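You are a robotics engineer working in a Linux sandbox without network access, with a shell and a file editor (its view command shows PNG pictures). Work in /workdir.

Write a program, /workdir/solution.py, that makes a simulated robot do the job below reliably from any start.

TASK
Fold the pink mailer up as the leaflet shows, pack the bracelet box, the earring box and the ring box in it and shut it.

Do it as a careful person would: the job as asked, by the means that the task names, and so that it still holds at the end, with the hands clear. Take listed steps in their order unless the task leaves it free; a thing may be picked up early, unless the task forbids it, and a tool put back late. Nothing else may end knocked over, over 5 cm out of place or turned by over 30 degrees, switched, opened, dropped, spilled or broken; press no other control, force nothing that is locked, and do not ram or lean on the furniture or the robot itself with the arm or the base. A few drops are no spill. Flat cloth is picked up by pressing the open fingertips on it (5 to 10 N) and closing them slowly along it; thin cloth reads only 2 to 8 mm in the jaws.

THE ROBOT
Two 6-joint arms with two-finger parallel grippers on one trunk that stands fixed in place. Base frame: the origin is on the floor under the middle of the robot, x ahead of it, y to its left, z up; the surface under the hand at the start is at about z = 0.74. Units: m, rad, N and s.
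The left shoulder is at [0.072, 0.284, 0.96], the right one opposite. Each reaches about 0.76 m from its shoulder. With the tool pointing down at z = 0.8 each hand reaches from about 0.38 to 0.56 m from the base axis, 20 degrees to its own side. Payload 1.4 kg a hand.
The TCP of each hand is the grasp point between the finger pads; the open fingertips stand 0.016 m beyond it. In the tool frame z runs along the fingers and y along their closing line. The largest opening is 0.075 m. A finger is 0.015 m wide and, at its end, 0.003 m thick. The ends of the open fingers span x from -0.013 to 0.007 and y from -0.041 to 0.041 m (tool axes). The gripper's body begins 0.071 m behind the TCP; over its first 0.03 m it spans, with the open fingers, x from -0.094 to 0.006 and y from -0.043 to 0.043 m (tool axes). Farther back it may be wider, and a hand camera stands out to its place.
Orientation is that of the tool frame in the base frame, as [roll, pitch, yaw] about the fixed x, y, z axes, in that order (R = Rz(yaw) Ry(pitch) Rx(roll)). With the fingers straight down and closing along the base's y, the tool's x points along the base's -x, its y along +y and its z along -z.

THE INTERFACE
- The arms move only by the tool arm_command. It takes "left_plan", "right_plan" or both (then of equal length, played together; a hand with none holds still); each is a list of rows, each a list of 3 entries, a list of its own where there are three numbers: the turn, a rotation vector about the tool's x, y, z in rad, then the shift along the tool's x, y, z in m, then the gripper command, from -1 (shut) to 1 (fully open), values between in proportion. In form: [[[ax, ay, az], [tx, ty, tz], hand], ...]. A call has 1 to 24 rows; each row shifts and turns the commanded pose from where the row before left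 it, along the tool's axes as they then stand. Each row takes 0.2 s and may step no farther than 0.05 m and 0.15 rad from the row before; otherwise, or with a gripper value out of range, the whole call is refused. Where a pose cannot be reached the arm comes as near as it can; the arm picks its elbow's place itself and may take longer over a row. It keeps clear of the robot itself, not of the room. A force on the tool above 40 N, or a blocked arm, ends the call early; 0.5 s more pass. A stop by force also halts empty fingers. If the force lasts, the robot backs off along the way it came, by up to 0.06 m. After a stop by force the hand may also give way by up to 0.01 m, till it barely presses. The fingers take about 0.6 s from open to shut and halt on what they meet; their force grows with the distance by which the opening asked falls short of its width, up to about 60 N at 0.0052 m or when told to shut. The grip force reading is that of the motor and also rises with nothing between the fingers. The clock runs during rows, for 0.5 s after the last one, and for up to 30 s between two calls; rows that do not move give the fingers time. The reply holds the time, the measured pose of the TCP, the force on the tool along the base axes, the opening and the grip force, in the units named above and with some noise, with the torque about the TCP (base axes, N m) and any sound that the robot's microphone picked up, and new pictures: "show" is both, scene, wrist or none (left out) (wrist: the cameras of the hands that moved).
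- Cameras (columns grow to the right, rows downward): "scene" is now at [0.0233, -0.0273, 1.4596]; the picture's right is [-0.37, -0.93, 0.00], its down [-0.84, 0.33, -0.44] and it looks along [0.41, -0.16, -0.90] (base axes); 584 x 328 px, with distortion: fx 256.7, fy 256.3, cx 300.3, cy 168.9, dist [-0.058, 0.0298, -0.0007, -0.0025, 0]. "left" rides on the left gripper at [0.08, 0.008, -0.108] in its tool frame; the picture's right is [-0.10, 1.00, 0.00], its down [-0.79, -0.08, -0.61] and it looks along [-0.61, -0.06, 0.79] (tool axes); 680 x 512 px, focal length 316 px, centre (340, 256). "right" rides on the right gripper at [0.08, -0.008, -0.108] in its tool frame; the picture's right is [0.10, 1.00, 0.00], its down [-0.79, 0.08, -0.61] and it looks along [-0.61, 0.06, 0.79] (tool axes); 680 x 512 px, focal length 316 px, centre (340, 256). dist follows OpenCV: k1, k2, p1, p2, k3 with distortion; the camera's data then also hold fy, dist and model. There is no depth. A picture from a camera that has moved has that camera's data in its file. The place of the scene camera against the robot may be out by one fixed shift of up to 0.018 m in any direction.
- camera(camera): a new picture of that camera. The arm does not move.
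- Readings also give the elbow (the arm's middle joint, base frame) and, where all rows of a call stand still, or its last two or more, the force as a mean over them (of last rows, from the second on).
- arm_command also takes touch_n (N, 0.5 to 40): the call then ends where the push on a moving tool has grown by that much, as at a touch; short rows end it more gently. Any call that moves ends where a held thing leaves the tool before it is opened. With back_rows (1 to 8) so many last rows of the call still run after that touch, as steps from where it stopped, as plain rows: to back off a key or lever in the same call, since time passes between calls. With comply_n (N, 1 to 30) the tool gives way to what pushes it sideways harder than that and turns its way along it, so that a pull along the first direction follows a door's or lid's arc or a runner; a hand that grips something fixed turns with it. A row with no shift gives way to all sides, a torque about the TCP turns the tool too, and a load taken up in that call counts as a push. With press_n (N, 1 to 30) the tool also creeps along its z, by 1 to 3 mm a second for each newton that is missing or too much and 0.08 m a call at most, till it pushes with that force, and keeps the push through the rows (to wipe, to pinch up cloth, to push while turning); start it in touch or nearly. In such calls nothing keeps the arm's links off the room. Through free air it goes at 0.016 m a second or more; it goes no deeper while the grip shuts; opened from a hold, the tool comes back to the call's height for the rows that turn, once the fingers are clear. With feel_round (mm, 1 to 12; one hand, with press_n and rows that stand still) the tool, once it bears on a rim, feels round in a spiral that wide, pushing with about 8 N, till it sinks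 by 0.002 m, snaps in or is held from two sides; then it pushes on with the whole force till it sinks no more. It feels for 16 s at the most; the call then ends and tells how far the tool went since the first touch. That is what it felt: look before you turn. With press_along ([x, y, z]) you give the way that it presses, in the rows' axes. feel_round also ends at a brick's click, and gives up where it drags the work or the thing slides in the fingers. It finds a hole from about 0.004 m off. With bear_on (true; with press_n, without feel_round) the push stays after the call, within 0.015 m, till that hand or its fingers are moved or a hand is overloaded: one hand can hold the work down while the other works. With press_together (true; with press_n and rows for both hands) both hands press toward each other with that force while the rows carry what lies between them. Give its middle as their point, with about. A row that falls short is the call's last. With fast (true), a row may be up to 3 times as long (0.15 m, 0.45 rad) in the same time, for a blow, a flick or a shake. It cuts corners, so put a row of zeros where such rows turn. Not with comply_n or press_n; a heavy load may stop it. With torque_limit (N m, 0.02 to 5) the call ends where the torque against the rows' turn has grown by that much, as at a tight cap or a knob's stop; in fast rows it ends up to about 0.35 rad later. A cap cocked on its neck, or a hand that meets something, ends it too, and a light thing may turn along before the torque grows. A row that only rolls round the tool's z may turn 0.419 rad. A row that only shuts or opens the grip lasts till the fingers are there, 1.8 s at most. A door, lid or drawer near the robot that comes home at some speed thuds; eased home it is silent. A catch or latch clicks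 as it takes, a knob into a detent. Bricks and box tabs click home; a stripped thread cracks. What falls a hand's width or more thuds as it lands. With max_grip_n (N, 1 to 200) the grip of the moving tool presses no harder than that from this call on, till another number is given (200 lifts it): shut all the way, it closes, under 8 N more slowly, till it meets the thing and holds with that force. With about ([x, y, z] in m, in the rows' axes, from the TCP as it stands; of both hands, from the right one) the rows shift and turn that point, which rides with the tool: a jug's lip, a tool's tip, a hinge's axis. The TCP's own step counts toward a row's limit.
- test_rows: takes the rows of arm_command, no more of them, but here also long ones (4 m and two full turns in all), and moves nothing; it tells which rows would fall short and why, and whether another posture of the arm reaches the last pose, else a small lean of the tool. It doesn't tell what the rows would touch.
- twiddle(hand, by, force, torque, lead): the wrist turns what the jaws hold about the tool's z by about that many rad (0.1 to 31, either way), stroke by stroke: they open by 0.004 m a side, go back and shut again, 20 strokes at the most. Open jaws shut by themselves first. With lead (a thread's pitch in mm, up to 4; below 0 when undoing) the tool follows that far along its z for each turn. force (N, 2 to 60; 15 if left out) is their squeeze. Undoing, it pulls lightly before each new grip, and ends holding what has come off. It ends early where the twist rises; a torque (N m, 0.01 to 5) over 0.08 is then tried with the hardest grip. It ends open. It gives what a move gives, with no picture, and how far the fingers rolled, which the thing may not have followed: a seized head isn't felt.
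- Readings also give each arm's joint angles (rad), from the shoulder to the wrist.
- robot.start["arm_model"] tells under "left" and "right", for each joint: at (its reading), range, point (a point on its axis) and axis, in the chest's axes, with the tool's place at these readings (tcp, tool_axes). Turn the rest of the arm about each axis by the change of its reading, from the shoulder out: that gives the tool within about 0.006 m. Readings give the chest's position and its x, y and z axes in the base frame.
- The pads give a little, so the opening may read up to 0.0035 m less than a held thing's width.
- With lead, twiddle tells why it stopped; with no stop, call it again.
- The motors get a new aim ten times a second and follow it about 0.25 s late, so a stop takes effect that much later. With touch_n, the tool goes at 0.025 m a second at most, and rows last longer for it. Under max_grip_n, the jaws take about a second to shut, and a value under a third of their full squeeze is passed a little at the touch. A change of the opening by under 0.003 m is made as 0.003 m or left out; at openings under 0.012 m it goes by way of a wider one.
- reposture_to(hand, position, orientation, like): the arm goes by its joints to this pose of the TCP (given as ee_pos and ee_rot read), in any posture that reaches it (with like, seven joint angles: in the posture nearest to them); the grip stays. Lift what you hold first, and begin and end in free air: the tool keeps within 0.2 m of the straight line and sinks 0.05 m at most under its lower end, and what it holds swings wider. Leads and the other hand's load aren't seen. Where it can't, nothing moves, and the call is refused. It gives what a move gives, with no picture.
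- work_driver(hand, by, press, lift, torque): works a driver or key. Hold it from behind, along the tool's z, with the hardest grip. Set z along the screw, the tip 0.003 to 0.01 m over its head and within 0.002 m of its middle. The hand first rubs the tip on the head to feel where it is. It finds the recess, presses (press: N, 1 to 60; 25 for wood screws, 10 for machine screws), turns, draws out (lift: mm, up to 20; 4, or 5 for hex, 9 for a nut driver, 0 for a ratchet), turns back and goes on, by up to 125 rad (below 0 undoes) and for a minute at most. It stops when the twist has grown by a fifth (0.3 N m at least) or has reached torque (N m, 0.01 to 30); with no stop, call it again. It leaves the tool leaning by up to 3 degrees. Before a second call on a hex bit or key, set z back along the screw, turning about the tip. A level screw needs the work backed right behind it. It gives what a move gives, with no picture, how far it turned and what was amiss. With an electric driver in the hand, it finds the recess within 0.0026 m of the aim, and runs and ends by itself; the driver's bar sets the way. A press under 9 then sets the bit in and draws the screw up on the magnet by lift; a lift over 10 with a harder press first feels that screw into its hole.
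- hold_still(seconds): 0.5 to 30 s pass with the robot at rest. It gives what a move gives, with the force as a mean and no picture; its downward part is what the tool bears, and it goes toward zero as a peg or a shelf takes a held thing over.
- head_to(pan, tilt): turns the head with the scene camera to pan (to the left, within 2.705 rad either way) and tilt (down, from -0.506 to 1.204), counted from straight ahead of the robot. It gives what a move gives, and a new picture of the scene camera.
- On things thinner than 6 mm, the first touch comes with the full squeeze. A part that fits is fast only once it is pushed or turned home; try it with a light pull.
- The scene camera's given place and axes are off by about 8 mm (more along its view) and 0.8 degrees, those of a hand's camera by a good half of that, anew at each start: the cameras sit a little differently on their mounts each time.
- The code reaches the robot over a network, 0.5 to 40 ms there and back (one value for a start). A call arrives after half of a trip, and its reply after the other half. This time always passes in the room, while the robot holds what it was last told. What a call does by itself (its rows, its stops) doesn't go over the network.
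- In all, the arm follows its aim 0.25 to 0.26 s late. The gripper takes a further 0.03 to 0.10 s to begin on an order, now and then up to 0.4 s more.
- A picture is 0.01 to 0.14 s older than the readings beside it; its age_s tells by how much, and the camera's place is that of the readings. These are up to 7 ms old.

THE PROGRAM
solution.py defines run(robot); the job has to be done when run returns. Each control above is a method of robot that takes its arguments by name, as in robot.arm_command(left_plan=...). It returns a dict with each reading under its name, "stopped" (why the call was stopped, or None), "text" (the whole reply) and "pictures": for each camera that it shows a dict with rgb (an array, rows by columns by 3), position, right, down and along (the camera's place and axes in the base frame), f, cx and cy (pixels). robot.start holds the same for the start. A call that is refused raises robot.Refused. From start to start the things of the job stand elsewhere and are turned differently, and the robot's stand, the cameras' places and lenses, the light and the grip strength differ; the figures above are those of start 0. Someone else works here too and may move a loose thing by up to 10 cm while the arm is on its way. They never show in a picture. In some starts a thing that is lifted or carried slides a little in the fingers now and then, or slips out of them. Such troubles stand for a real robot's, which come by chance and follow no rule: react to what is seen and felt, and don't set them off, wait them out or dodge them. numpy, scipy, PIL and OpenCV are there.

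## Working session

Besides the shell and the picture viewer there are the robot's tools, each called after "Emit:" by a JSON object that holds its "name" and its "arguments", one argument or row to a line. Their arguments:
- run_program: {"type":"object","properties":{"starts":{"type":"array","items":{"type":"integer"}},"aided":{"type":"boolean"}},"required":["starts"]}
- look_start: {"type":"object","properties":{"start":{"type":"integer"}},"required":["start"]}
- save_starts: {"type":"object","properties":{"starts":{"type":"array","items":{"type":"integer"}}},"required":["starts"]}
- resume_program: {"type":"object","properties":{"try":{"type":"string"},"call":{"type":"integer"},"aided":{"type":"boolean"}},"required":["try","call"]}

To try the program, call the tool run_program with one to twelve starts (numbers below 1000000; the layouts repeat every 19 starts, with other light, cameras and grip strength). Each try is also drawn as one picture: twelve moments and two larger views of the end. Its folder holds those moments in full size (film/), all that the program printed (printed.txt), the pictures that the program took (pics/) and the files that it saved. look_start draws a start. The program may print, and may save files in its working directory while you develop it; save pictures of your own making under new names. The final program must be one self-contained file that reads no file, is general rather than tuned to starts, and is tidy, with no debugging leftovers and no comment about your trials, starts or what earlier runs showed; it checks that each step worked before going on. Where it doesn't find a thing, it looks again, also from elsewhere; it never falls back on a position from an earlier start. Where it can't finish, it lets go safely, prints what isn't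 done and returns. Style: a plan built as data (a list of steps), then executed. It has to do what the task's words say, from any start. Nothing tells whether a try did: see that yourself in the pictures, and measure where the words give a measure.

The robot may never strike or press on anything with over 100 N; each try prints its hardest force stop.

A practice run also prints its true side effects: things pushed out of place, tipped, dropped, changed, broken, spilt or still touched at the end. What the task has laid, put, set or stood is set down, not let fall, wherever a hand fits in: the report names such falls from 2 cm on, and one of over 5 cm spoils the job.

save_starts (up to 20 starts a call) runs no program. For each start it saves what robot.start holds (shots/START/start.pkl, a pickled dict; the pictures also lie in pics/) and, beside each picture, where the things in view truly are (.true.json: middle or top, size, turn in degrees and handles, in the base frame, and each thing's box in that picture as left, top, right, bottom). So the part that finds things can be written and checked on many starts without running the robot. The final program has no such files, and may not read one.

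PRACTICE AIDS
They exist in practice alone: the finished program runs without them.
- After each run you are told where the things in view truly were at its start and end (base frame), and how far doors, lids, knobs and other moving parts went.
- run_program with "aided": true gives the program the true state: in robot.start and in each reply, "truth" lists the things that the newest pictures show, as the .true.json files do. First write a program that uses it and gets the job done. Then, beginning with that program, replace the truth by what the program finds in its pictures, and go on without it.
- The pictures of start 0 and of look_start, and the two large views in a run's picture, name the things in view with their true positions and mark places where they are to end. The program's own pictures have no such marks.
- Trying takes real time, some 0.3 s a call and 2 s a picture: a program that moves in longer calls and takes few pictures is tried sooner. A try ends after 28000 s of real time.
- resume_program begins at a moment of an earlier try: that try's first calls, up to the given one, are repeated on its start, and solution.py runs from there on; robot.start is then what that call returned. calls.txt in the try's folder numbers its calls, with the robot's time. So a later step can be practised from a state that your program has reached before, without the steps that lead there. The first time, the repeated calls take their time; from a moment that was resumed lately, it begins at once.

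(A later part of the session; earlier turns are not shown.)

```bash
cd /workdir; ls; wc -l src/*; awk 'length>120{print FILENAME": "FNR}' src/*.py; cat dev/build.py
```

```text
__pycache__
dev
pics
runs
shots
solution.py
src
start0
  112 src/a_geometry.py
  334 src/b_vision.py
  454 src/c_rig.py
  541 src/d_folds.py
  357 src/e_plan.py
 1798 total
#!/usr/bin/env python3
# build.py final | aided [run=NNN call=N] [LAST=..] [RESCUE=..] : write solution.py
import sys,glob,pickle,base64,py_compile,re,zlib
def source(): return ''.join(open(f).read() for f in sorted(glob.glob('/workdir/src/?_*.py')))
if __name__=='__main__':
    s=source();kw=dict(a.split('=',1) for a in sys.argv[2:])
    if sys.argv[1]!='final':
        state=None
        if 'run' in kw:
            d=sorted(glob.glob('/workdir/runs/'+kw.pop('run')+'*'))[0];S=pickle.load(open(d+'/states.pkl','rb'));c=int(kw.pop('call'));state=next(x for x in S if x['call']==c)
            if 'index' in kw: state['index']=int(kw.pop('index'))
            print(d.split('/')[-1],state['call'],state['index'])
        s+='\nSTATE=%r\n'%(state and base64.b64encode(zlib.compress(pickle.dumps(state))))+open('/workdir/dev/truth.py').read()+open('/workdir/dev/h_real.py').read().replace('base64.b64decode(STATE)','__import__("zlib").decompress(base64.b64decode(STATE))')
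        if 'x' in kw: s+=open(kw.pop('x')).read()
        s+=''.join('%s=%s\n'%x for x in kw.items())
    open('/workdir/solution.py','w').write(s);py_compile.compile('/workdir/solution.py',doraise=True)
```

```bash
cd /workdir; cat src/e_plan.py
```

```text
# ---------------------------------------------------------------- getting one's bearings

SIGHTS = (((0, 60, 150), 0, 0, 0), ((20, 120, 110), 40, -10, 0), ((-40, 60, 130), 10, -25, -70),
          ((-10, 30, 130), 0, 0, -30), ((-20, 60, 120), 25, -5, 70), ((-30, 80, 100), 30, -30, 10))
FIXED = (0.01, 0.01, 0.01)


def calibrate(rig, arm):
    """Look at the flat blank from several sides to learn where the hand and its camera truly are."""
    mailer, s, sights = rig.mailer, arm.sign, []
    blank = mailer.pose
    frame = on_table(min(380, blank.at[0] + 40), blank.at[1] / 3, 0)
    for (x, y, z), tilt, lean, roll in SIGHTS:
        spot = Spot((x, s * y, z), ry(lean) @ rx(-s * tilt) @ rz(s * roll) @ DOWN, opening=WIDE)
        view, = rig.views(rig.go(arm, spot, WAIT, frame=frame, show='wrist'))
        mailer.search(view, 0.2, 90, np.arange(-9, 10, 3))
        view.pose, view.doubt, mailer.pose = blank @ mailer.pose.inverse() @ view.pose, np.repeat((30, 6), 3), blank
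        covariance = mailer.refine([view], (25, 15, 8, 5, 3, 2, 2), place_doubt=FIXED)[-6:, -6:]
        shown, missing = mailer.agreement([view])
        if shown > 2 * missing + 20:
            tips = view.fingertips(view.project(fingertips(arm.width), arm.mount))
            sights.append(Sight(view, arm.read, arm.joints, arm.width, covariance, tips))
            arm.calibrate(sights)
    rig.go(arm, aside(arm), frame=BASE, step=40)
    if len(sights) < 4:
        raise Trouble(f'the {arm.side} camera did not make out the blank')


def get_bearings(rig):
    """Find the blank, calibrate the arms and the cameras against it, and map the table."""
    mailer = rig.mailer
    rig.call('head_to', pan=0.0, tilt=1.11)
    mailer.refine([rig.find(mailer)], (15, 8, 4, 3))
    for arm in rig.arms:
        arm.errors = np.zeros_like(arm.errors)
        calibrate(rig, arm)
    scene = rig.look_from(VANTAGES[0])[0]
    shown, missing = mailer.agreement([scene], slack=5)
    if missing > shown / 2:
        raise Trouble('the mailer was moved meanwhile')

    shift = np.r_[(10, 0) - (rig.left.errors[6:8] + rig.right.errors[6:8]) / 2, 0]
    mailer.pose = Pose(shift) @ mailer.pose
    for arm in rig.arms:
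        arm.errors[6:9] += shift
        arm.aim = None
    given, scene.pose, scene.doubt = scene.pose, Pose(shift) @ scene.pose, np.repeat((10, 1), 3)
    mailer.refine([scene], (8, 5, 3, 3), place_doubt=FIXED)
    rig.scene_mount = rig.scene_mount @ given.inverse() @ scene.pose

    views = rig.look_from(VANTAGES[0]) + rig.look_from(VANTAGES[1])
    for box in rig.boxes.values():
        if not any(box.search(view, SURELY_THERE[box.name]) for view in views[::3]):
            rig.find(box)
    outlines = [corners for thing in (mailer, *rig.boxes.values()) for corners in thing.outlines(thing.pose)]
    bare = np.max([view.from_above(view.like('table')) for view in views], 0) > 0.5
    rig.table_front = views[0].table_front()
    bare = (bare | (distance_to(outlines) < 20)) & (MAP[..., 0] > rig.table_front)
    rig.bare_table = cv2.medianBlur(bare.astype(np.uint8), 7)


def distance_to(outlines):
    """How far each cell of the map lies from the nearest of some outlines."""
    free = np.ones(MAP.shape[:2], np.uint8)
    for corners in outlines:
        cv2.fillPoly(free, [np.rint((corners - MAP[0, 0])[:, 1::-1] / CELL).astype(np.int32)], 0)
    return CELL * cv2.distanceTransform(free, cv2.DIST_L2, 5)


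# ---------------------------------------------------------------- where the work is done

# A place for the mailer, how far off it may be in x, y and yaw, and the room that it and the hands need there.
Station = namedtuple('Station', 'x y yaw leeway room')
FLAT = Station(327, -30, -11, (14, 25, 6.5), [(-125, 290, -150, 150), (-65, 65, -245, 245), (55, 285, -272, -150)])
WALLS = Station(402, 0, 0, (22, 25, 7), [(-170, 160, -160, 160), (-65, 65, -235, 235), (-25, 100, -330, 330)])
FRONT = WALLS._replace(x=410, leeway=(14, 25, 7))
TRAY = Station(368, -22, 0, (12, 14, 3.5), [])


def place_of(rig, station):
    return on_table(max(station.x, rig.table_front + 100), station.y, station.yaw)


def has_arrived(rig, station):
    gaps = rig.mailer.pose.change_to(place_of(rig, station))[[0, 1, 5]]
    return all(np.abs(gaps) / station.leeway <= 1 + rig.attempt / 3)


def has_lip(rig, side, least=11):
    return rig.mailer.angles[f'{side} inner wall'] >= least or rig.sprung(side)


def towing_arm(rig, station):
    """The arm that can best take hold of the mailer and pull it to a station."""
    def merit(arm):
        side, ease = arm.side, flap_grip(rig, arm, place_of(rig, station))[0]
        if not has_lip(rig, side):
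            ease = min(ease, best_pinch(rig, LIPS[side])[0] - 30)
        pull = arm.sign * (station.y - rig.mailer.pose.at[1]) / 50
        return (min(ease, 3 * ease) + pull + 25 * has_lip(rig, side) + 200 * (side in rig.latched) - 20 * arm.shortfalls
                - 100 * (rig.mailer.angles[f'{side} lid wing'] > 45 or rig.sprung(side)))

    return max(rig.arms, key=merit)


def slide(rig, station):
    """Draw the mailer to a station, or half-way if no grip suits the whole way."""
    arm, here, goal = towing_arm(rig, station), rig.mailer.pose, place_of(rig, station)
    if arm.side in rig.latched:
        slide_by_wall(rig, arm, goal)
    else:
        slide_by_flap(rig, arm, goal if flap_grip(rig, arm, goal)[0] > 2 else here.nudged(here.change_to(goal) / 2))


def patches(pose, rectangles):
    return [pose @ np.c_[sheet(*rectangle), np.zeros(4)] for rectangle in rectangles]


def room_needed(rig, station):
    """What the blank and the hands sweep on the way to a station, and while they work there."""
    here, goal = rig.mailer.pose, place_of(rig, station)
    if has_arrived(rig, station):
        return patches(here, station.room)
    s = towing_arm(rig, station).sign
    return patches(goal, station.room) + [outline for pose in (here, *glide(here, goal)) for outline in (
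        *patches(pose, [(-30, 70, s * 150, s * 255)]), *rig.mailer.outlines(pose))]


def boxes_in_the_way(rig, station):
    distance = distance_to(room_needed(rig, station))
    return [box for box in rig.loose_boxes()
            if not box.pose or distance[distance_to(box.outlines(box.pose)[:1]) == 0].min() < 8]


def clear_the_way(rig, station):
    for box in rig.loose_boxes():
        if not box.pose:
            rig.find(box)
    for box in boxes_in_the_way(rig, station):
        park(rig, box, room_needed(rig, station) + patches(place_of(rig, WALLS), WALLS.room))
        rig.stand_by(*rig.arms)


# ---------------------------------------------------------------- the boxes

# A box's place in the mailer, the way the hand's camera points there, the hand's possible tilts toward that
# side, and the ways, counted from the box's length, in which the camera may point when the box is taken.
Slot = namedtuple('Slot', 'x y heading tilts quarters')
SLOTS = {'bracelet box': Slot(4, 0, 180, (28,), (0, 180)),
         'earring box': Slot(0, -44, -90, (10, -8), (90, 270)),
         'ring box': Slot(-6, 44, 90, (10, -8), (0, 90, 180, 270))}
Grip = namedtuple('Grip', 'ease arm frame tilt')


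def on_box(tilt, height=0, opening=0):
    """The fingertips astride a box, in a frame at its foot whose x points to the hand's camera."""
    return Spot((0, 0, 4 + 6 * abs(sin(tilt)) + height), ry(tilt) @ rz(180) @ DOWN, TIP, opening)


def grip_frames(box):
    return [box.pose @ Pose(rot=rz(quarter)) for quarter in SLOTS[box.name].quarters]


def ease_at(arm, tilt, frame):
    return min(arm.comfort(on_box(tilt, height), frame) for height in (0, 100))


def best_grip(rig, box, tilts, goal):
    """The arm and the grip that are most at ease both where the box lies and at its goal."""
    grips = [Grip(min(ease_at(arm, tilt, frame), ease_at(arm, tilt, goal)), arm, frame, tilt)
             for arm, frame, tilt in product(rig.arms, grip_frames(box), tilts)]
    return max(grips, key=lambda grip: min(grip.ease, 25) + grip.tilt / 10 + grip.arm.sign * box.pose.at[1] / 20)


def look_at(rig, arm, box, spot, frame):
    views = rig.views(rig.go(arm, spot, WAIT, frame=frame, show='wrist'))
    if not box.search(views[0], SURELY_THERE[box.name], 130):
        box.pose = None
        raise Trouble(f'the {box.name} is not where it was')
    box.settle(views)
    box.refine(views, (3, 2, 2))


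def pick_up(rig, box, grip):
    """Come down on a box, looking on the way as it may be moved meanwhile, and grip it."""
    _, arm, frame, tilt = grip
    width, height = BOXES[box.name][SLOTS[box.name].quarters[0] == 0], 100
    for _ in range(6):
        look_at(rig, arm, box, on_box(tilt, height, width + 20), frame)
        before, frame = frame, min(grip_frames(box), key=lambda other: abs(frame.change_to(other)[5]))
        if height < 50 and before.near(frame, 8, 8):
            break
        height = 35 if before.near(frame, 40, 45) else 100
    rig.go(arm, on_box(tilt, 22, width + 20), on_box(tilt, 0, width + 20), WAIT, frame=frame, step=12)
    rig.go(arm, on_box(tilt), WAIT, WAIT, WAIT, frame=frame, max_grip_n=22)
    if abs(arm.width - width + 1) > 5:
        raise Trouble(f'the fingers missed the {box.name}')
    return frame, width


def slippage(box, views, grasp, held):
    """How far a carried box has slid along the fingers' faces."""
    def score(slid):
        box.pose = grasp @ Pose((slid, 0, 0)) @ held
        return np.subtract(*box.agreement(views, slack=1.5)) - abs(slid) / 4

    slid, box.pose = max(range(-24, 25, 2), key=score), None
    return slid


def move_box(rig, box, grip, goal, way):
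    """Carry a box along a way of frames and heights, lower it there and set it down at a goal close by."""
    _, arm, _, tilt = grip
    frame, width = pick_up(rig, box, grip)
    held, box.pose, (over, top) = frame.inverse() @ box.pose, None, way[-1]
    spots = [carried(on_box(tilt, height), place) for place, height in [(frame, 28), *way]]
    views = rig.views(rig.go(arm, *spots, WAIT, frame=Pose(), step=20, carrying=True, show='wrist'))
    if arm.width < width - 8:
        raise Trouble(f'the {box.name} slipped from the fingers')
    grasp = arm.pose @ Pose(on_box(tilt).at - on_box(tilt).rot @ TIP, on_box(tilt).rot).inverse()
    back = Pose((-slippage(box, views, grasp, held), 0, 0))
    rig.go(arm, on_box(tilt, top), on_box(tilt, 26), WAIT, frame=over @ back, step=15, carrying=True)
    free = arm.force[2]
    for place, height in (over, 12), (over, 4), (goal, 2), (goal, -1):
        rig.go(arm, on_box(tilt, height), WAIT, frame=place @ back, step=6, carrying=True)
        if arm.force[2] > free + 10:
            break
    rig.go(arm, on_box(tilt, height, width + 7), WAIT, WAIT, on_box(tilt, 30, width + 7), frame=place @ back, step=10,
           max_grip_n=200)
    box.pose = on_table(*goal.at[:2], 0)
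    look_at(rig, arm, box, on_box(tilt, 90, width + 7), goal @ back)


def park(rig, box, keep_clear):
    """Put a box down on the nearest bare piece of table that is out of the way and well within reach."""
    others = [other.outlines(other.pose)[0] for other in rig.loose_boxes() if other is not box]
    bare = CELL * cv2.distanceTransform(rig.bare_table, cv2.DIST_L2, 5)
    room = np.minimum(distance_to(keep_clear + others) - 12, bare)
    free = (room > np.hypot(*BOXES[box.name][:2]) / 2 + 12) & (MAP[..., 0] < 500)
    places = MAP[::6, ::6][free[::6, ::6]]
    for x, y, _ in sorted(places, key=lambda place: np.linalg.norm(place - box.pose.at)):
        arm = rig.left if y > 0 else rig.right
        for goal in [on_table(x, y, arm.sign * heading) for heading in (180, 135)]:
            if max(ease_at(arm, tilt, goal) for tilt in SLOTS[box.name].tilts) > 12:
                grip = best_grip(rig, box, (10, -15), goal)
                if grip.ease > 2:
                    return move_box(rig, box, grip, goal, [(goal, 28)])
    raise Trouble(f'there is no free place for the {box.name}')


def pack(rig, name):
    box, slot, mailer = rig.boxes[name], SLOTS[name], rig.mailer.pose
    if not box.pose:
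        rig.find(box)

    def place(x, y):
        return mailer @ Pose((x, y, CARD), rz(slot.heading))

    def inside():
        return all(np.abs(mailer.inverse() @ box.pose.at)[:2] < (50, 75))

    goal, over = place(slot.x, slot.y), place(slot.x, slot.y + 7 * np.sign(slot.y))
    if not inside():
        if best_grip(rig, box, slot.tilts, goal).ease < 2:
            park(rig, box, patches(mailer, WALLS.room))
        beside = place(-10, 170 * np.sign((mailer.inverse() @ box.pose.at)[1]))
        move_box(rig, box, best_grip(rig, box, slot.tilts, goal), goal, [(beside, 28), (beside, 74), (over, 74)])
    if inside():
        rig.packed.add(name)


# ---------------------------------------------------------------- the plan

# What is done, how to tell that it is done, how it is likely to leave the creases, and what has to hold before.
Step = namedtuple('Step', 'name action done outcomes needs', defaults=((), ()))
TRIES = 8


def fold(name, action, crease, least, outcome, needs):
    """A step that is done once a crease rests at some angle at least."""
    return Step(name, action, lambda rig: rig.mailer.angles[crease] >= least, [outcome], needs)


def at(station):
    """The steps that get the mailer to a station, with room around it."""
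    def side(rig):
        return towing_arm(rig, station).side

    clear = Step('move the boxes out of the way', partial(clear_the_way, station=station),
                 lambda rig: not station.room or not boxes_in_the_way(rig, station))
    lip = Step('lift an edge to pull by', lambda rig: pinch_up(rig, LIPS[side(rig)]),
               lambda rig: has_lip(rig, side(rig), 12.5), [{'left inner wall': 0, 'right inner wall': 0}], [clear])
    return [clear, Step('slide the mailer into place', partial(slide, station=station),
                        partial(has_arrived, station=station), [], [lip, clear]), clear]


def make_plan():
    lips = {side: Step(f'lift the edge of the {side} inner wall', partial(pinch_up, flap=LIPS[side]),
                       partial(has_lip, side=side), [{f'{side} inner wall': 18}]) for side in SIDES}
    wing = fold('lift the edge of the right wing', partial(pinch_up, flap=WING), WING.name, 14, {WING.name: 16},
                at(FLAT))
    back_crease = fold('crease the back wall', crease_back_wall, 'back wall', 22, {'back wall': 28}, [wing, *at(FLAT)])
    ears = {side: [fold(f'fold the {side} {end} ear in', partial(action, side=side), f'{side} {end} ear', 72,
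                        {f'{side} {end} ear': 85}, at(WALLS))
                   for end, action in (('back', fold_back_ear), ('front', fold_front_ear))] for side in SIDES}
    return [
        Step('find the mailer and the boxes', get_bearings, lambda rig: rig.table_front),
        *[lips[side]._replace(done=partial(has_lip, side=side, least=14), needs=at(FLAT)) for side in SIDES],
        fold('crease the front wall', crease_front_wall, 'front wall', 14, {'front wall': 22}, [wing, *at(FLAT)]),
        fold('raise the back wall', raise_back_wall, 'back wall', 62,
             {'back wall': 78, 'lid': -16, 'left back ear': -6, 'right back ear': -6},
             [back_crease, *at(FLAT._replace(leeway=(24, 42, 11)))]),
        fold('raise the front wall', raise_front_wall, 'front wall', 72, {'front wall': 83}, at(FRONT)),
        *ears['right'], *ears['left'],
        *[Step(f'roll the {side} side wall over and latch it', partial(roll_side, side=side),
               lambda rig, side=side: side in rig.latched, [finished_side(side), sprung_side(side)],
               [*ears[side], lips[side], *at(WALLS)]) for side in ('right', 'left')],
        *[Step(f'pack the {name}', partial(pack, name=name), lambda rig, name=name: name in rig.packed, [], at(TRAY))
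          for name in BOXES],
        fold('fold the right wing', crease_right_wing, 'right lid wing', 82, {'right lid wing': 92}, at(TRAY)),
        fold('fold the tuck flap', crease_tuck_flap, 'tuck flap', 40, {'tuck flap': 58}, at(TRAY)),
        fold('fold the left wing and shut the lid', shut_lid, 'lid', 84,
             {'lid': 90, 'tuck flap': 90, 'left lid wing': 90, 'right lid wing': 90}, at(TRAY))]


def carry_out(rig, step):
    """Try a step till the pictures show that it is done."""
    for attempt in range(TRIES + 1):
        rig.attempt = attempt % 4
        if step.done(rig):
            return
        if attempt == TRIES:
            raise Trouble(f'could not {step.name}')
        for earlier in step.needs:
            carry_out(rig, earlier)
        rig.attempt = attempt % 4
        if step.done(rig):
            return
        try:
            step.action(rig)
        except Trouble as trouble:
            print(f'Trying to {step.name}: {trouble}')
            rig.let_go()
        if rig.table_front:
            rig.survey(step.outcomes)


def run(robot):
    rig, plan = Rig(robot), make_plan()
    for index, step in enumerate(plan):
        try:
            carry_out(rig, step)
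        except Trouble as trouble:
            rig.let_go()
            print(f'Stopped: {trouble}. Not done: ' + '; '.join(step.name for step in plan[index:]))
            return
    print('The mailer is folded, packed and shut.')
```

```bash
cd /workdir; cat src/d_folds.py
```

```text
# ---------------------------------------------------------------- touching the card

BLANK = Thing('mailer', mailer_panels(), CARD / 2, CARD)


def panel(name, angles):
    """A panel's pose in the mailer's frame."""
    return BLANK.unfold(angles)[name]


def moment(angle, length, rest=0):
    """What it takes, in N mm, to bend a crease of some length from its rest to an angle."""
    peak = max(angle, rest / 0.58 + 10.5)
    return 0.11 * length * (10.5 + 0.075 * (peak - 10.5)) * np.clip((angle - rest) / (peak - rest), 0, 1)


def against(name, angles, point, rot, force=0.0, opening=0.0, side=0):
    """The shut fingers, or one finger, pushing on the outer face of a panel at a point of the flat blank."""
    frame = panel(name, angles)
    normal = np.abs(rot.T @ frame.rot[:, 2])
    gap = 6 * normal[0] + (1.5 if side else 3) * normal[1]
    return Spot(frame @ (*point, -gap), rot, finger(side, opening + 3), opening, force * frame.rot[:, 2])


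def shifted(spot, x=0, y=0, z=0):
    """A spot somewhat away from another, with no push."""
    return spot._replace(at=vec(x, y, z) + spot.at, push=np.zeros(3))


def carried(spot, frame):
    """A spot that is given in a frame, as seen from outside that frame."""
    return spot._replace(at=frame @ spot.at, rot=frame.rot @ spot.rot, push=frame.rot @ spot.push)


def overbend(rig, arm, path, first, last, back, by):
    """Card springs back: push a panel well past its place, let the crease set, and ease off."""
    rig.go(arm, *map(path, series(first, last, by)), step=10)
    rig.dwell()
    rig.go(arm, *[shifted(path(angle)) for angle in series(last, back, 15)], step=20)


@contextmanager
def pinned(rig, arm, point, rot, force):
    """Hold the mailer down with the shut fingers while the other hand works."""
    at, back = vec(*point, CARD + 6 * abs(rot[2, 0]) + 3 * abs(rot[2, 1])), -rot[:, 2]
    rig.go(arm, Spot(at + 80 * back, rot), Spot(at + 10 * back + 6 * UP), Spot(at + 4 * UP),
           Spot(at + UP, push=-5 * UP), WAIT)
    rig.bear(arm, force, 9)
    yield
    rig.go(arm, Spot(at + 18 * UP), Spot(at + 15 * UP + 35 * back), Spot(at + 65 * UP + 35 * back))
    rig.resync(arm)


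def press(rig, arm, spot, force):
    """Lower a spot till the hand bears on the card with a force; gives the place then aimed at."""
    def load(depth, step):
        rig.go(arm, shifted(spot, z=-depth), WAIT, WAIT, step=step)
        return arm.force[2]

    free, depth = load(-6, 20), force / 3 - 1
    for _ in range(5):
        missing = force + free - load(depth, 4)
        if -4 < missing < 2.5:
            break
        depth += np.clip(missing / 3, -3, 3)
    return spot.at - depth * UP


# Where a flap's crease is taken, how wide the flap is there, and the hand's possible tilts toward the robot.
Flap = namedtuple('Flap', 'name side x y width tilts')
LIPS = {side: Flap(f'{side} inner wall', side, 0, 161, 57.8, (0, -14, 15)) for side in SIDES}
WING = Flap('right lid wing', 'right', 183, 81.7, 51.6, (26,))


def best_pinch(rig, flap):
    """How far a hand can roll at best while it pinches a flap, with that arm and the spot to begin at."""
    s, opening, pinches = SIDES[flap.side], flap.width + 11, []
    for arm, tilt in product(rig.arms, flap.tilts):
        at = vec(flap.x, s * (flap.y - 5), CARD + 6 * abs(sin(tilt)))
        spot = Spot(at, ry(-tilt) @ DOWN, finger(-s, opening), opening)
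        roll = next((roll for roll in range(0, 48, 4)
                     if arm.comfort(spot._replace(rot=rx(s * roll) @ spot.rot), rig.mailer.pose) < 9), 48) - 4
        pinches.append((roll - abs(tilt) / 3 - 7 * (arm.side != flap.side) - 8 * arm.shortfalls, roll, arm, spot))
    return max(pinches, key=lambda pinch: pinch[0])[1:]


def pinch_up(rig, flap):
    """Tip a flat flap up between a finger just inside its crease and one at its edge, to get under it later."""
    s, width, (top, arm, spot) = SIDES[flap.side], flap.width, best_pinch(rig, flap)
    back, tip, roll = -spot.rot[:, 2], spot.tip, 0
    top = max(20, min(top, 50 - rig.mailer.angles[flap.name]))
    tilted = spot._replace(rot=rx(-s * (1.2, 2.2, 0.7, 3)[rig.attempt]) @ spot.rot)
    if arm.side != flap.side:
        rig.go(rig.other(arm), aside(rig.other(arm)), frame=BASE, step=40)
    rig.approach(arm, shifted(tilted, *40 * back))
    at = press(rig, arm, tilted, 18)
    rig.go(arm, Spot(at, tip=tip), max_grip_n=8)
    rig.go(arm, WAIT, WAIT, WAIT)
    if arm.width > width - 1:
        at, tip = at + (0, 3 * s, 0), finger(-s, width + 5)
        for roll, sink, twist, grip in ((4, 0, 0.45, 8), (14, 0.7, 4, 8), (top, top / 20, 4, 14)):
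            rig.go(arm, Spot(at - sink * UP, rx(s * roll) @ spot.rot, tip), twist=twist, max_grip_n=grip)
            if arm.width < width - 6:
                break
    rig.go(arm, Spot(at, None, tip, WIDE), WAIT, WAIT, Spot(at + 12 * UP, None, tip, WIDE),
           Spot(at + 35 * back, rx(s * roll / 3) @ spot.rot, tip, WIDE), Spot(at + 60 * back, spot.rot, tip, WIDE),
           max_grip_n=200)


# ---------------------------------------------------------------- sliding the mailer

def glide(start, goal):
    """The poses on the way from one place on the table to another."""
    change = start.change_to(goal)
    count = int(np.linalg.norm(change[:3]) / 15 + abs(change[5]) / 4) + 1
    return [start.nudged(change * (index + 1) / count) for index in range(count)]


def tow(rig, arm, grip, goal):
    rig.go(arm, *[carried(grip, pose) for pose in glide(rig.mailer.pose, goal)], frame=Pose())
    rig.mailer.pose = goal


def flap_grip(rig, arm, goal):
    """How much at ease an arm is at best in towing the mailer by its lifted inner wall, and that grip."""
    side, grips = arm.side, []
    angles = {f'{side} outer wall': 2, f'{side} wall top': 6, f'{side} inner wall': 32}
    for x, swing in product((0, 38), (0, -15, -28, 10, 20, 30, 42)):
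        grip = Spot(panel(f'{side} inner wall', angles) @ (x, arm.sign * 200, CARD / 2),
                    arm.hand(180, 90, 50) @ ry(-swing))
        ease = min(arm.comfort(spot, pose) for spot in (grip, shifted(grip, 0, arm.sign * 25, -10))
                   for pose in (rig.mailer.pose, goal))
        grips.append((min(ease, 12) - abs(swing) / 10 - x / 20, grip))
    return max(grips, key=lambda grip: grip[0])


def slide_by_flap(rig, arm, goal):
    """Take the lifted inner wall between the fingers and draw the mailer along."""
    s, holder, (_, grip) = arm.sign, rig.other(arm), flap_grip(rig, arm, goal)
    edge = 161 + 57.8 * cos(rig.mailer.angles[f'{arm.side} inner wall'])

    def scoop(out, up=0):
        return Spot((grip.at[0], s * (edge + out), 6 + up), grip.rot, finger(s, 30), 30)

    with nullcontext() if rig.sprung(holder.side) else pinned(rig, holder, (0, -s * 45), holder.hand(90, 95, 27), 8):
        rig.go(arm, scoop(12, 50), scoop(12))
        rig.go(arm, scoop(-7), grip._replace(opening=30), step=8)
        rig.go(arm, grip, WAIT, max_grip_n=40)
    rig.stand_by(holder)
    tow(rig, arm, grip, goal)
    rig.go(arm, grip._replace(opening=30), scoop(-5), scoop(14), scoop(14, 60), step=12, max_grip_n=200)


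def slide_by_wall(rig, arm, goal):
    """Take a finished side wall between the fingers and draw the mailer along."""
    grip = Spot(vec(-12, arm.sign * 90, 38), arm.hand(180, 180, 28))
    astride = grip._replace(opening=40)
    above = shifted(astride, *-70 * grip.rot[:, 2])
    rig.go(arm, above, astride, grip, WAIT, max_grip_n=25)
    tow(rig, arm, grip, goal)
    rig.go(arm, astride, above, max_grip_n=200)


# ---------------------------------------------------------------- the front and back walls

def lift_by_wing(rig, crease, held, top, rest):
    """Take the lid by its lifted wing and bend a crease to an angle, while the panel beyond it is held down."""
    arm, wing = rig.right, 'right lid wing'

    def grip(angle, opening=0):
        angles = {'back wall': angle / 8, 'lid': angle / 30, crease: angle, wing: 36}
        frame = panel(held, angles).inverse() @ panel(wing, angles)
        return Spot(frame @ (184, -113, CARD / 2), frame.rot @ arm.hand(180, 90, 90), opening=opening)

    first = max(0, rig.mailer.angles[crease] - 8)
    rig.go(arm, shifted(grip(first, 35), 0, -40, 60), shifted(grip(first, 35), 0, -30))
    rig.go(arm, grip(first, 35), WAIT, step=8)
    rig.go(arm, grip(first), WAIT, WAIT, max_grip_n=40)
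    rig.go(arm, *map(grip, series(first, top, 5)), WAIT, *map(grip, series(top, rest, 6)), step=20)
    rig.go(arm, grip(rest, 30), WAIT, shifted(grip(rest, 30), 0, -45, 15), max_grip_n=200)


def crease_front_wall(rig):
    """With the front wall held flat, lift the rest of the blank: afterwards the wall stands up a little."""
    with pinned(rig, rig.left, (-76, 40), rig.left.hand(90, 90, 35), 13):
        lift_by_wing(rig, 'front wall', 'front wall', 56 + 4 * rig.attempt, 10)


def base_held(rig):
    return pinned(rig, rig.left, (-12, 15), rig.left.hand(90, 132, 34), 13)


def crease_back_wall(rig):
    with base_held(rig):
        lift_by_wing(rig, 'back wall', 'base', 66 + 3 * rig.attempt, 26)


def raise_back_wall(rig):
    arm, first = rig.right, max(17, rig.mailer.angles['back wall'] - 12)

    def path(angle):
        lever = ramp(angle, {20: 125, 60: 75, 130: 64})
        rot = arm.hand(180, ramp(angle, {30: 97, 90: 85, 130: 90}), ramp(angle, {30: 80, 60: 72}))
        return against('back wall', {'back wall': angle}, (56.6 + lever, -66), rot, 0.6 + moment(angle, 180) / lever)

    with base_held(rig):
        rig.go(arm, shifted(path(first), y=-100)._replace(rot=arm.hand(180, 90, 64)), shifted(path(first)))
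        overbend(rig, arm, path, first, 132, 70, 7)
        rig.go(arm, shifted(path(70), 10, -100))


def raise_front_wall(rig):
    arm, holder, rest = rig.right, rig.left, rig.mailer.angles['front wall']

    def path(angle):
        rot = arm.hand(90, ramp(angle, {20: 160, 90: 135}), ramp(angle, {20: 22, 90: 40}))
        force = moment(angle, 180, rest) / ramp(angle, {60: 60, 85: 48})
        face = against('front wall', {'front wall': angle}, (-104.6, -32), rot, force)
        edge = vec(-56.6 - 60 * cos(angle), -32, max(6.5, 60 * sin(angle) - 13.5))
        return Spot(face.at + ramp(angle, {20: 1, 80: 0}) * (edge - face.at), rot,
                    push=face.push + (ramp(angle, {20: 1, 40: 2.5, 100: 1.5}), 0, 0))

    with pinned(rig, holder, (12, 22), holder.hand(120, 100, 32), 16):
        rig.go(arm, shifted(path(rest), -12, z=90), shifted(path(rest), -12))
        overbend(rig, arm, path, rest - 8, 148, 68, 8)
        rig.go(arm, shifted(path(68), -15, -30, 60))


# ---------------------------------------------------------------- the ears

def fold_back_ear(rig, side):
    arm, ear = rig.arm(side), f'{side} back ear'
    s, holder, wall, rest = arm.sign, rig.other(arm), rig.mailer.angles['back wall'], rig.mailer.angles[ear]

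    def path(angle):
        angles = {'back wall': wall + ramp(angle, {0: 3, 40: 14, 90: 8}) * (90 - wall) / 22, ear: angle}
        rot = arm.hand(ramp(angle, {0: 255, 60: 240}), ramp(angle, {0: 105, 100: 120, 160: 130}), 40)
        point = 56.6 + ramp(angle, {0: 24, 60: 18, 160: 12}), s * 131
        return against(ear, angles, point, rot, moment(angle, 55, rest) / 41)

    with pinned(rig, holder, (0, -s * 45), holder.hand(100, 95, 27), 12):
        start = path(rest - 25)
        rig.go(arm, shifted(start, 0, s * 50, 50), shifted(start, 0, s * 25, 2), shifted(start, z=2))
        overbend(rig, arm, path, rest - 25, 142 + 5 * rig.attempt, 75, 12)
        rig.go(arm, shifted(path(75), 0, s * 50, 70))
        rig.stand_by(arm)


def fold_front_ear(rig, side):
    """Grip the ear from above and turn it with the wrist."""
    arm, ear = rig.arm(side), f'{side} front ear'
    s, holder = arm.sign, rig.other(arm)
    rot = np.c_[(0, -s, 0), (0, 0, -s), (1, 0, 0)]
    wall, first = rig.mailer.angles['front wall'] + 1, max(18, rig.mailer.angles[ear])

    def grip(angle, wall, opening=0, lift=0):
        frame = panel(ear, {'front wall': wall, ear: angle})
        return Spot(frame @ (-86.6 - lift, s * 115.8, CARD / 2), frame.rot @ rot, opening=opening)

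    with pinned(rig, holder, (0, -s * 132), holder.hand(100, 95, 20), 10):
        rig.go(arm, grip(first, wall, 44, 70), grip(first, wall, 44))
        rig.go(arm, grip(first, wall), WAIT, WAIT, max_grip_n=30)
        rig.go(arm, grip(max(60, first), 85), grip(100, 85), grip(145 + 5 * rig.attempt, 85), step=10)
        rig.dwell()
        rig.go(arm, grip(110, 86), grip(88, 86), step=10)
        rig.go(arm, grip(88, 86, 24), WAIT, WAIT, grip(88, 86, 24, 60), max_grip_n=200)


# ---------------------------------------------------------------- the side walls

def rolling_path(arm, rests=(0, 0, 0), slack=13.5):
    """One finger on the inner wall as its direction goes round; the other comes to back the outer wall."""
    s, names, first = arm.sign, side_panels(arm.side), sum(rests)

    def from_rest(rest, table):
        return {first: rest, **{x: max(value, rest) for x, value in table.items() if x > first + 15}}

    outer = from_rest(rests[0], {60: 30, 105: 60, 150: 88, 170: 90, 236: 90})
    top = from_rest(rests[1], {60: 7, 105: 12, 150: 20, 170: 24, 236: 24})

    def path(angle):
        angles = ramp(angle, outer), ramp(angle, top)
        lean = ramp(angle, {30: 54, 100: 45, 150: 25, 200: 18, 240: 3})
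        spot = partial(against, names[2], dict(zip(names, (*angles, angle - sum(angles)))),
                       (ramp(angle, {100: -6, 200: 20}), s * 205),
                       rx(-s * lean) @ ry(-ramp(angle, {30: 0, 150: 25, 215: 48})) @ DOWN,
                       ramp(angle, {15: 0, 60: 1.5, 170: 2}), side=-s)
        span = (98.8 + ramp(angle, {170: slack, 200: 0.5}) - abs(spot().at[1])) / cos(lean) - 3
        return spot(opening=min(ramp(angle, {70: 0, 140: WIDE}), max(0, span) if angle > 150 else WIDE))

    return path


def stand_up(rig, arm):
    """Raise a side by its inner wall, till that is nearly level over the ears."""
    s, rests = arm.sign, [rig.mailer.angles[name] for name in side_panels(arm.side)]
    path, first = rolling_path(arm, rests), sum(rests)
    if first < 45:
        rig.go(arm, Spot((-6, s * 234, 65), path(first).rot), Spot((-6, s * 224, 5)),
               Spot((-6, s * (161 + 45 * cos(first)), 5), push=(0, -s, 0)), step=15)
    else:
        rig.go(arm, shifted(path(first), 0, s * 40, 50), shifted(path(first), 0, s * 15, 5), step=15)
    rig.go(arm, *map(path, series(first + 5, 170, 8)), step=10)


def stand_up_again(rig, arm, spot):
    """Raise a side that was rolled and has sprung back, by its outer wall."""
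    wall = f'{arm.side} outer wall'
    way = [carried(spot, panel(wall, {wall: angle}) @ panel(wall, {wall: 90}).inverse())
           for angle in series(max(36, rig.mailer.angles[wall] - 8), 90, 8)]
    wide = way[0]._replace(opening=spot.opening + 14, tip=finger(-arm.sign, spot.opening + 16))
    rig.go(arm, shifted(wide, *-80 * wide.rot[:, 2]), shifted(wide), step=15)
    rig.go(arm, *way, step=10)


@contextmanager
def back_wall_upright(rig, arm):
    """Press on a back ear, which both holds the mailer and pulls the back wall up square."""
    ear, rest = f'{arm.side} back ear', rig.mailer.angles['back wall']

    def on_ear(wall, lift=0, force=0, pull=0):
        x, _, z = panel(ear, {'back wall': wall, ear: 86}) @ (112, arm.sign * 114.8, CARD / 2)
        return Spot((x, arm.sign * (74 - 0.4 * force), z + 4 + lift), arm.hand(264, 90, 40), push=(-pull, 0, -force))

    rig.go(arm, on_ear(rest, 70), on_ear(rest, 8))
    rig.go(arm, on_ear(rest), on_ear(rest, 0, 10), on_ear(max(80, rest), 0, 10, 1), on_ear(88, 0, 10, 1), WAIT, step=4)
    rig.bear(arm, 10, 3)
    yield
    rig.go(arm, on_ear(86, 0, 2), on_ear(82, 5), on_ear(82, 20), on_ear(82, 80))
    rig.resync(arm)


def astride_wall(arm, height, opening=0, force=0, tilt=48):
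    """The fingers on both faces of a side wall and the palm over its top."""
    return Spot((-38, arm.sign * 89.5, height), ry(-tilt) @ DOWN, PALM, opening, -force * UP)


def roll_over(rig, arm, again):
    """Turn the inner wall down and squeeze it to the outer one; if its tabs jam on the base, squeeze lower down."""
    path = rolling_path(arm, slack=-2) if again else rolling_path(arm)
    if again:
        stand_up_again(rig, arm, path(170))
    rig.go(arm, *map(path, series(174, 236, 6)), step=5)
    for tilt in (48, 41, 41, 38):
        squeeze = astride_wall(arm, 71, tilt=tilt)
        rig.go(arm, squeeze._replace(opening=arm.width + 5 if tilt < 48 else None), squeeze, WAIT, WAIT, WAIT,
               max_grip_n=55)
        if arm.width < 11:
            break
    if not 6.5 < arm.width < 24:
        raise Trouble(f'the {arm.side} wall is not doubled between the fingers')


# The jaws' opening, their squeeze, and the palm's load in turn: a squeeze brings the tabs over their slots,
# and easing it lets the palm push them down.
COAXING = ((0, 5, 28), (0, 5, 28), (13, 30, 28), (13, 30, 28), (9, 30, 22), (0, 55, 22))


def latch(rig, arm):
    """Bear on the doubled wall with the palm till its tabs click in."""
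    astride, extra = partial(astride_wall, arm), -10
    rig.go(arm, astride(71), WAIT, astride(66), WAIT, max_grip_n=5)
    for opening, squeeze, load in COAXING * 5:
        try:
            rig.go(arm, astride(64, opening, load + extra), WAIT, WAIT, max_grip_n=squeeze)
            extra += np.clip(load - arm.force[2], -5, 5)
        except Trouble:
            extra -= 5
        if rig.clicked:
            break
    rig.go(arm, astride(69, 13))
    rig.go(arm, astride(69, WIDE), WAIT, WAIT, shifted(astride(170, WIDE), y=14 * arm.sign), max_grip_n=200)


def roll_side(rig, side):
    """Raise a side's outer wall, roll the inner wall over the ears and latch it."""
    arm = rig.arm(side)
    holder, (_, top, inner) = rig.other(arm), [rig.mailer.angles[name] for name in side_panels(side)]
    if rig.upright(side):
        rig.go(arm, astride_wall(arm, 170, 40), astride_wall(arm, 71, 40))
        return latch(rig, arm)
    back_is_square, again = holder.side in rig.latched, rig.sprung(side) and top + inner > 55
    with pinned(rig, holder, (-5, holder.sign * 35), holder.hand(100, 95, 27), 10):
        if not again:
            stand_up(rig, arm)
        if back_is_square:
            roll_over(rig, arm, again)
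            latch(rig, arm)
    if not back_is_square:
        with back_wall_upright(rig, holder):
            roll_over(rig, arm, again)
        latch(rig, arm)


# ---------------------------------------------------------------- the lid

UPRIGHT = -6.0  # the lid's angle while its flaps are worked on


def lid_panel(lid, name='lid', angle=0.0):
    return panel(name, {name: angle, 'back wall': 90, 'lid': lid})


def in_plane(arm, slant, camera=1):
    """Tool axes in a flat panel's plane, slanting from the lid's length to the arm's side; camera 1 is outward."""
    z, x = -vec(cos(slant), arm.sign * sin(slant), 0), camera * vec(-sin(slant), arm.sign * cos(slant), 0)
    return np.c_[x, np.cross(z, x), z]


def inner_finger(rot):
    """The finger on the inner side of a panel in whose plane the hand lies."""
    return int(np.sign(rot[2, 1]))


def wing_grip(arm, point, lid, angle, opening=0, out=0):
    frame, rot = lid_panel(lid, f'{arm.side} lid wing', angle), in_plane(arm, 72)
    return Spot(frame @ (vec(point[0], arm.sign * point[1], CARD / 2) - out * rot[:, 2]), frame.rot @ rot, TIP, opening)


def flap_push(name, point, lid, angle, rot, opening, side, force):
    """A fingertip pushing on the outer face of a flap of the lid."""
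    frame = lid_panel(lid, name, angle)
    gap = 1 + 3 * sin(max(0, angle)) + 3.5 * (angle < 30)
    return Spot(frame @ (*point, -gap), rot, finger(side, opening), opening, force * frame.rot[:, 2])


def wing_push(arm, rot, rest, angle, opening=0, share=0.5, lid=UPRIGHT):
    lever = ramp(angle, {0: 37, 120: 34})
    return flap_push(f'{arm.side} lid wing', (185.5, arm.sign * (81.7 + lever)), lid, angle,
                     lid_panel(UPRIGHT).rot @ rot, opening, inner_finger(rot), share * moment(angle, 100, rest) / lever)


def tuck_push(arm, rest, angle, opening=0, share=0.5):
    lever, rot = ramp(angle, {0: 41, 120: 38}), in_plane(arm, ramp(angle, {0: 45, 100: 32}))
    return flap_push('tuck flap', (227.4 + lever, arm.sign * ramp(angle, {0: 5, 100: -2})), UPRIGHT, angle,
                     ry(-ramp(angle, {0: 12, 100: 0})) @ lid_panel(UPRIGHT).rot @ rot, opening, inner_finger(rot),
                     share * moment(angle, 154, rest) / lever)


def tuck_pinch(arm, lid, pitch, depth):
    """One fingertip on the lid and one on the folded tuck flap, the hand pitched like a lid at some angle."""
    outer, inner = depth * tan(lid - pitch) + 1.7, depth * tan(pitch + 64 - lid) + 1.7
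    rot, crease = lid_panel(pitch).rot, lid_panel(lid) @ (227.4, -2 * arm.sign, CARD / 2)
    return Spot(crease + rot @ (3.2 - depth, 0, (inner - outer) / 2), rot @ in_plane(arm, 32), TIP, outer + inner,
                rot @ (-2, 0, 0))


@contextmanager
def lid_held(rig, arm):
    """Hold the lid upright by its side, across the flat wing."""
    lid, wing = rig.mailer.angles['lid'], rig.mailer.angles[f'{arm.side} lid wing']
    grip = partial(wing_grip, arm, (155.5, 63.7))
    rig.go(arm, grip(lid, wing, 50, 110), grip(lid, 0, 50), grip(lid, 0), WAIT, grip(UPRIGHT, 0), max_grip_n=200)
    yield grip(UPRIGHT, 0)
    rig.go(arm, grip(UPRIGHT, 0, 40), WAIT, grip(UPRIGHT - 4, 0, 40, 110))


@contextmanager
def backstop(rig, arm):
    """Keep the mailer from sliding or tipping backward, with the shut fingers behind its back wall."""
    s = arm.sign
    rig.go(arm, Spot((40, s * 170, 90), arm.hand(180, 90, 60)), Spot((85, s * 130, 35)), Spot((80, s * 55, 35)),
           Spot((66.5, s * 55, 35)), step=20)
    yield
    rig.go(arm, Spot((80, s * 55, 35)), Spot((85, s * 150, 60)))


def crease_right_wing(rig):
    """Fold the wing back onto the lid with one finger, and squeeze the two so that it stays near square."""
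    arm, holder, rest = rig.right, rig.left, rig.mailer.angles['right lid wing']
    lid, rot = lid_panel(UPRIGHT), in_plane(arm, 62, -1)
    push, first = partial(wing_push, arm, rot, rest), rest - 14 if rest > 30 else 0

    def clamp(opening, out=0, force=0):
        return Spot(lid @ (185.5, -51.7 - out, -max(0, opening - 16) / 3), lid.rot @ rot,
                    finger(-inner_finger(rot), opening), opening, (0, force, 0))

    with lid_held(rig, holder) as grip:
        start = push(first, ramp(first, {20: 0, 80: 56}))
        rig.go(arm, shifted(start, 32 * cos(first), -90, 20), shifted(start, 32 * cos(first), -5))
        rig.go(arm, *[push(angle, ramp(angle, {20: 0, 80: 56}), 0.8) for angle in series(first - 22, 125, 12)], step=10)
        rig.go(arm, clamp(38, 3, 4), clamp(26, 0, 4), WAIT, step=4, max_grip_n=200)
        reached = Pose(grip.at - grip.rot @ TIP, grip.rot) @ holder.pose.inverse() @ (arm.pose @ clamp(26).tip)
        depth = 81.7 + reached[1]
        rig.go(arm, clamp(3.4 + depth * tan(25 - 6 * rig.attempt), 0, 3), WAIT)
        rig.dwell()
        rig.go(arm, clamp(34, 0, 2), clamp(44, 30), clamp(44, 85))


def crease_tuck_flap(rig):
    arm, rest = rig.right, max(0, rig.mailer.angles['tuck flap'])
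    push = partial(tuck_push, arm, rest)
    with lid_held(rig, rig.left):
        rig.go(arm, Spot((40, -190, 190), arm.hand(180, 90, 40)), shifted(push(rest), 35, -130, 30),
               shifted(push(rest), 35, -20))
        rig.go(arm, *[push(angle, ramp(angle, {20: 0, 80: 58}), 0.9) for angle in series(rest - 24, 108, 12)], WAIT,
               step=10)
        rig.go(arm, shifted(push(80, 58)), shifted(push(50, 58)), shifted(push(50, 58), 0, -20, 35),
               shifted(push(50, 58), 0, -150, 35))


def shut_lid(rig):
    """Crease the left wing; then lower the lid by its tuck flap, guiding wing and flap inside the walls."""
    left, right, angles = rig.left, rig.right, rig.mailer.angles
    grip, lid, rest = partial(wing_grip, left, (162.5, 105.7)), angles['lid'], angles['left lid wing']
    with backstop(rig, right):
        rig.go(left, grip(lid, rest, 50, 80), grip(lid, rest, 50), grip(lid, rest), WAIT, grip(UPRIGHT, rest),
               max_grip_n=40)
        if rest < 50:
            rig.go(left, *[grip(UPRIGHT, angle) for angle in series(rest, 110, 12)])
            rig.dwell()
        rig.go(left, grip(UPRIGHT, 90), grip(UPRIGHT, 63))

    rest = angles['tuck flap']
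    push = partial(tuck_push, right, rest, opening=62)
    rig.go(right, Spot((60, -190, 170), right.hand(180, 90, 40)), shifted(push(rest - 10), 0, -140, 35),
           shifted(push(rest - 10), 0, -10, 25), push(rest - 10))
    rig.go(right, *map(push, series(rest - 10, 105, 11)), tuck_pinch(right, UPRIGHT, UPRIGHT, 17), step=8)
    rig.go(left, grip(UPRIGHT, 63, 24), grip(UPRIGHT, 63, 24, 60), max_grip_n=200)

    def lower(lid):
        return tuck_pinch(right, lid, ramp(lid, {12: UPRIGHT, 36: 8, 72: 40}), ramp(lid, {UPRIGHT: 17, 36: 22}))

    def close(lid, pitch, force):
        rot = in_plane(right, 32)
        return Spot(lid_panel(lid) @ (203.4, 2, -3), lid_panel(pitch).rot @ rot, finger(-inner_finger(rot), 46), 46,
                    -force * UP)

    guide, lids = partial(wing_push, left, in_plane(left, 60), 62), series(UPRIGHT, 36, 6)
    rig.go(left, Spot((-10, 175, 140), left.hand(180, 120, 65)), shifted(guide(62), 5, 50), shifted(guide(62), 5, 15))
    rig.go(left, *map(guide, series(53, 98, 9)), step=10)
    rig.move({left: [guide(98, lid=lid) for lid in lids], right: [lower(lid) for lid in lids]}, step=10)
    rig.go(left, shifted(guide(98, lid=36), 0, 20), shifted(guide(98, lid=36), 0, 50, 20))
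    with backstop(rig, left):
        rig.go(right, *map(lower, (45, 55, 63, 72)), step=6)
        rig.go(right, close(72, 20, 3), close(80, 10, 3), close(86, 6, 3), close(91, 6, 5), WAIT, step=6)
        rig.go(right, close(92, 6, 12), WAIT, step=6)
        rig.dwell()
    rig.go(right, shifted(close(90, 6, 0), z=5), shifted(close(90, 6, 0), z=70), step=15)
```

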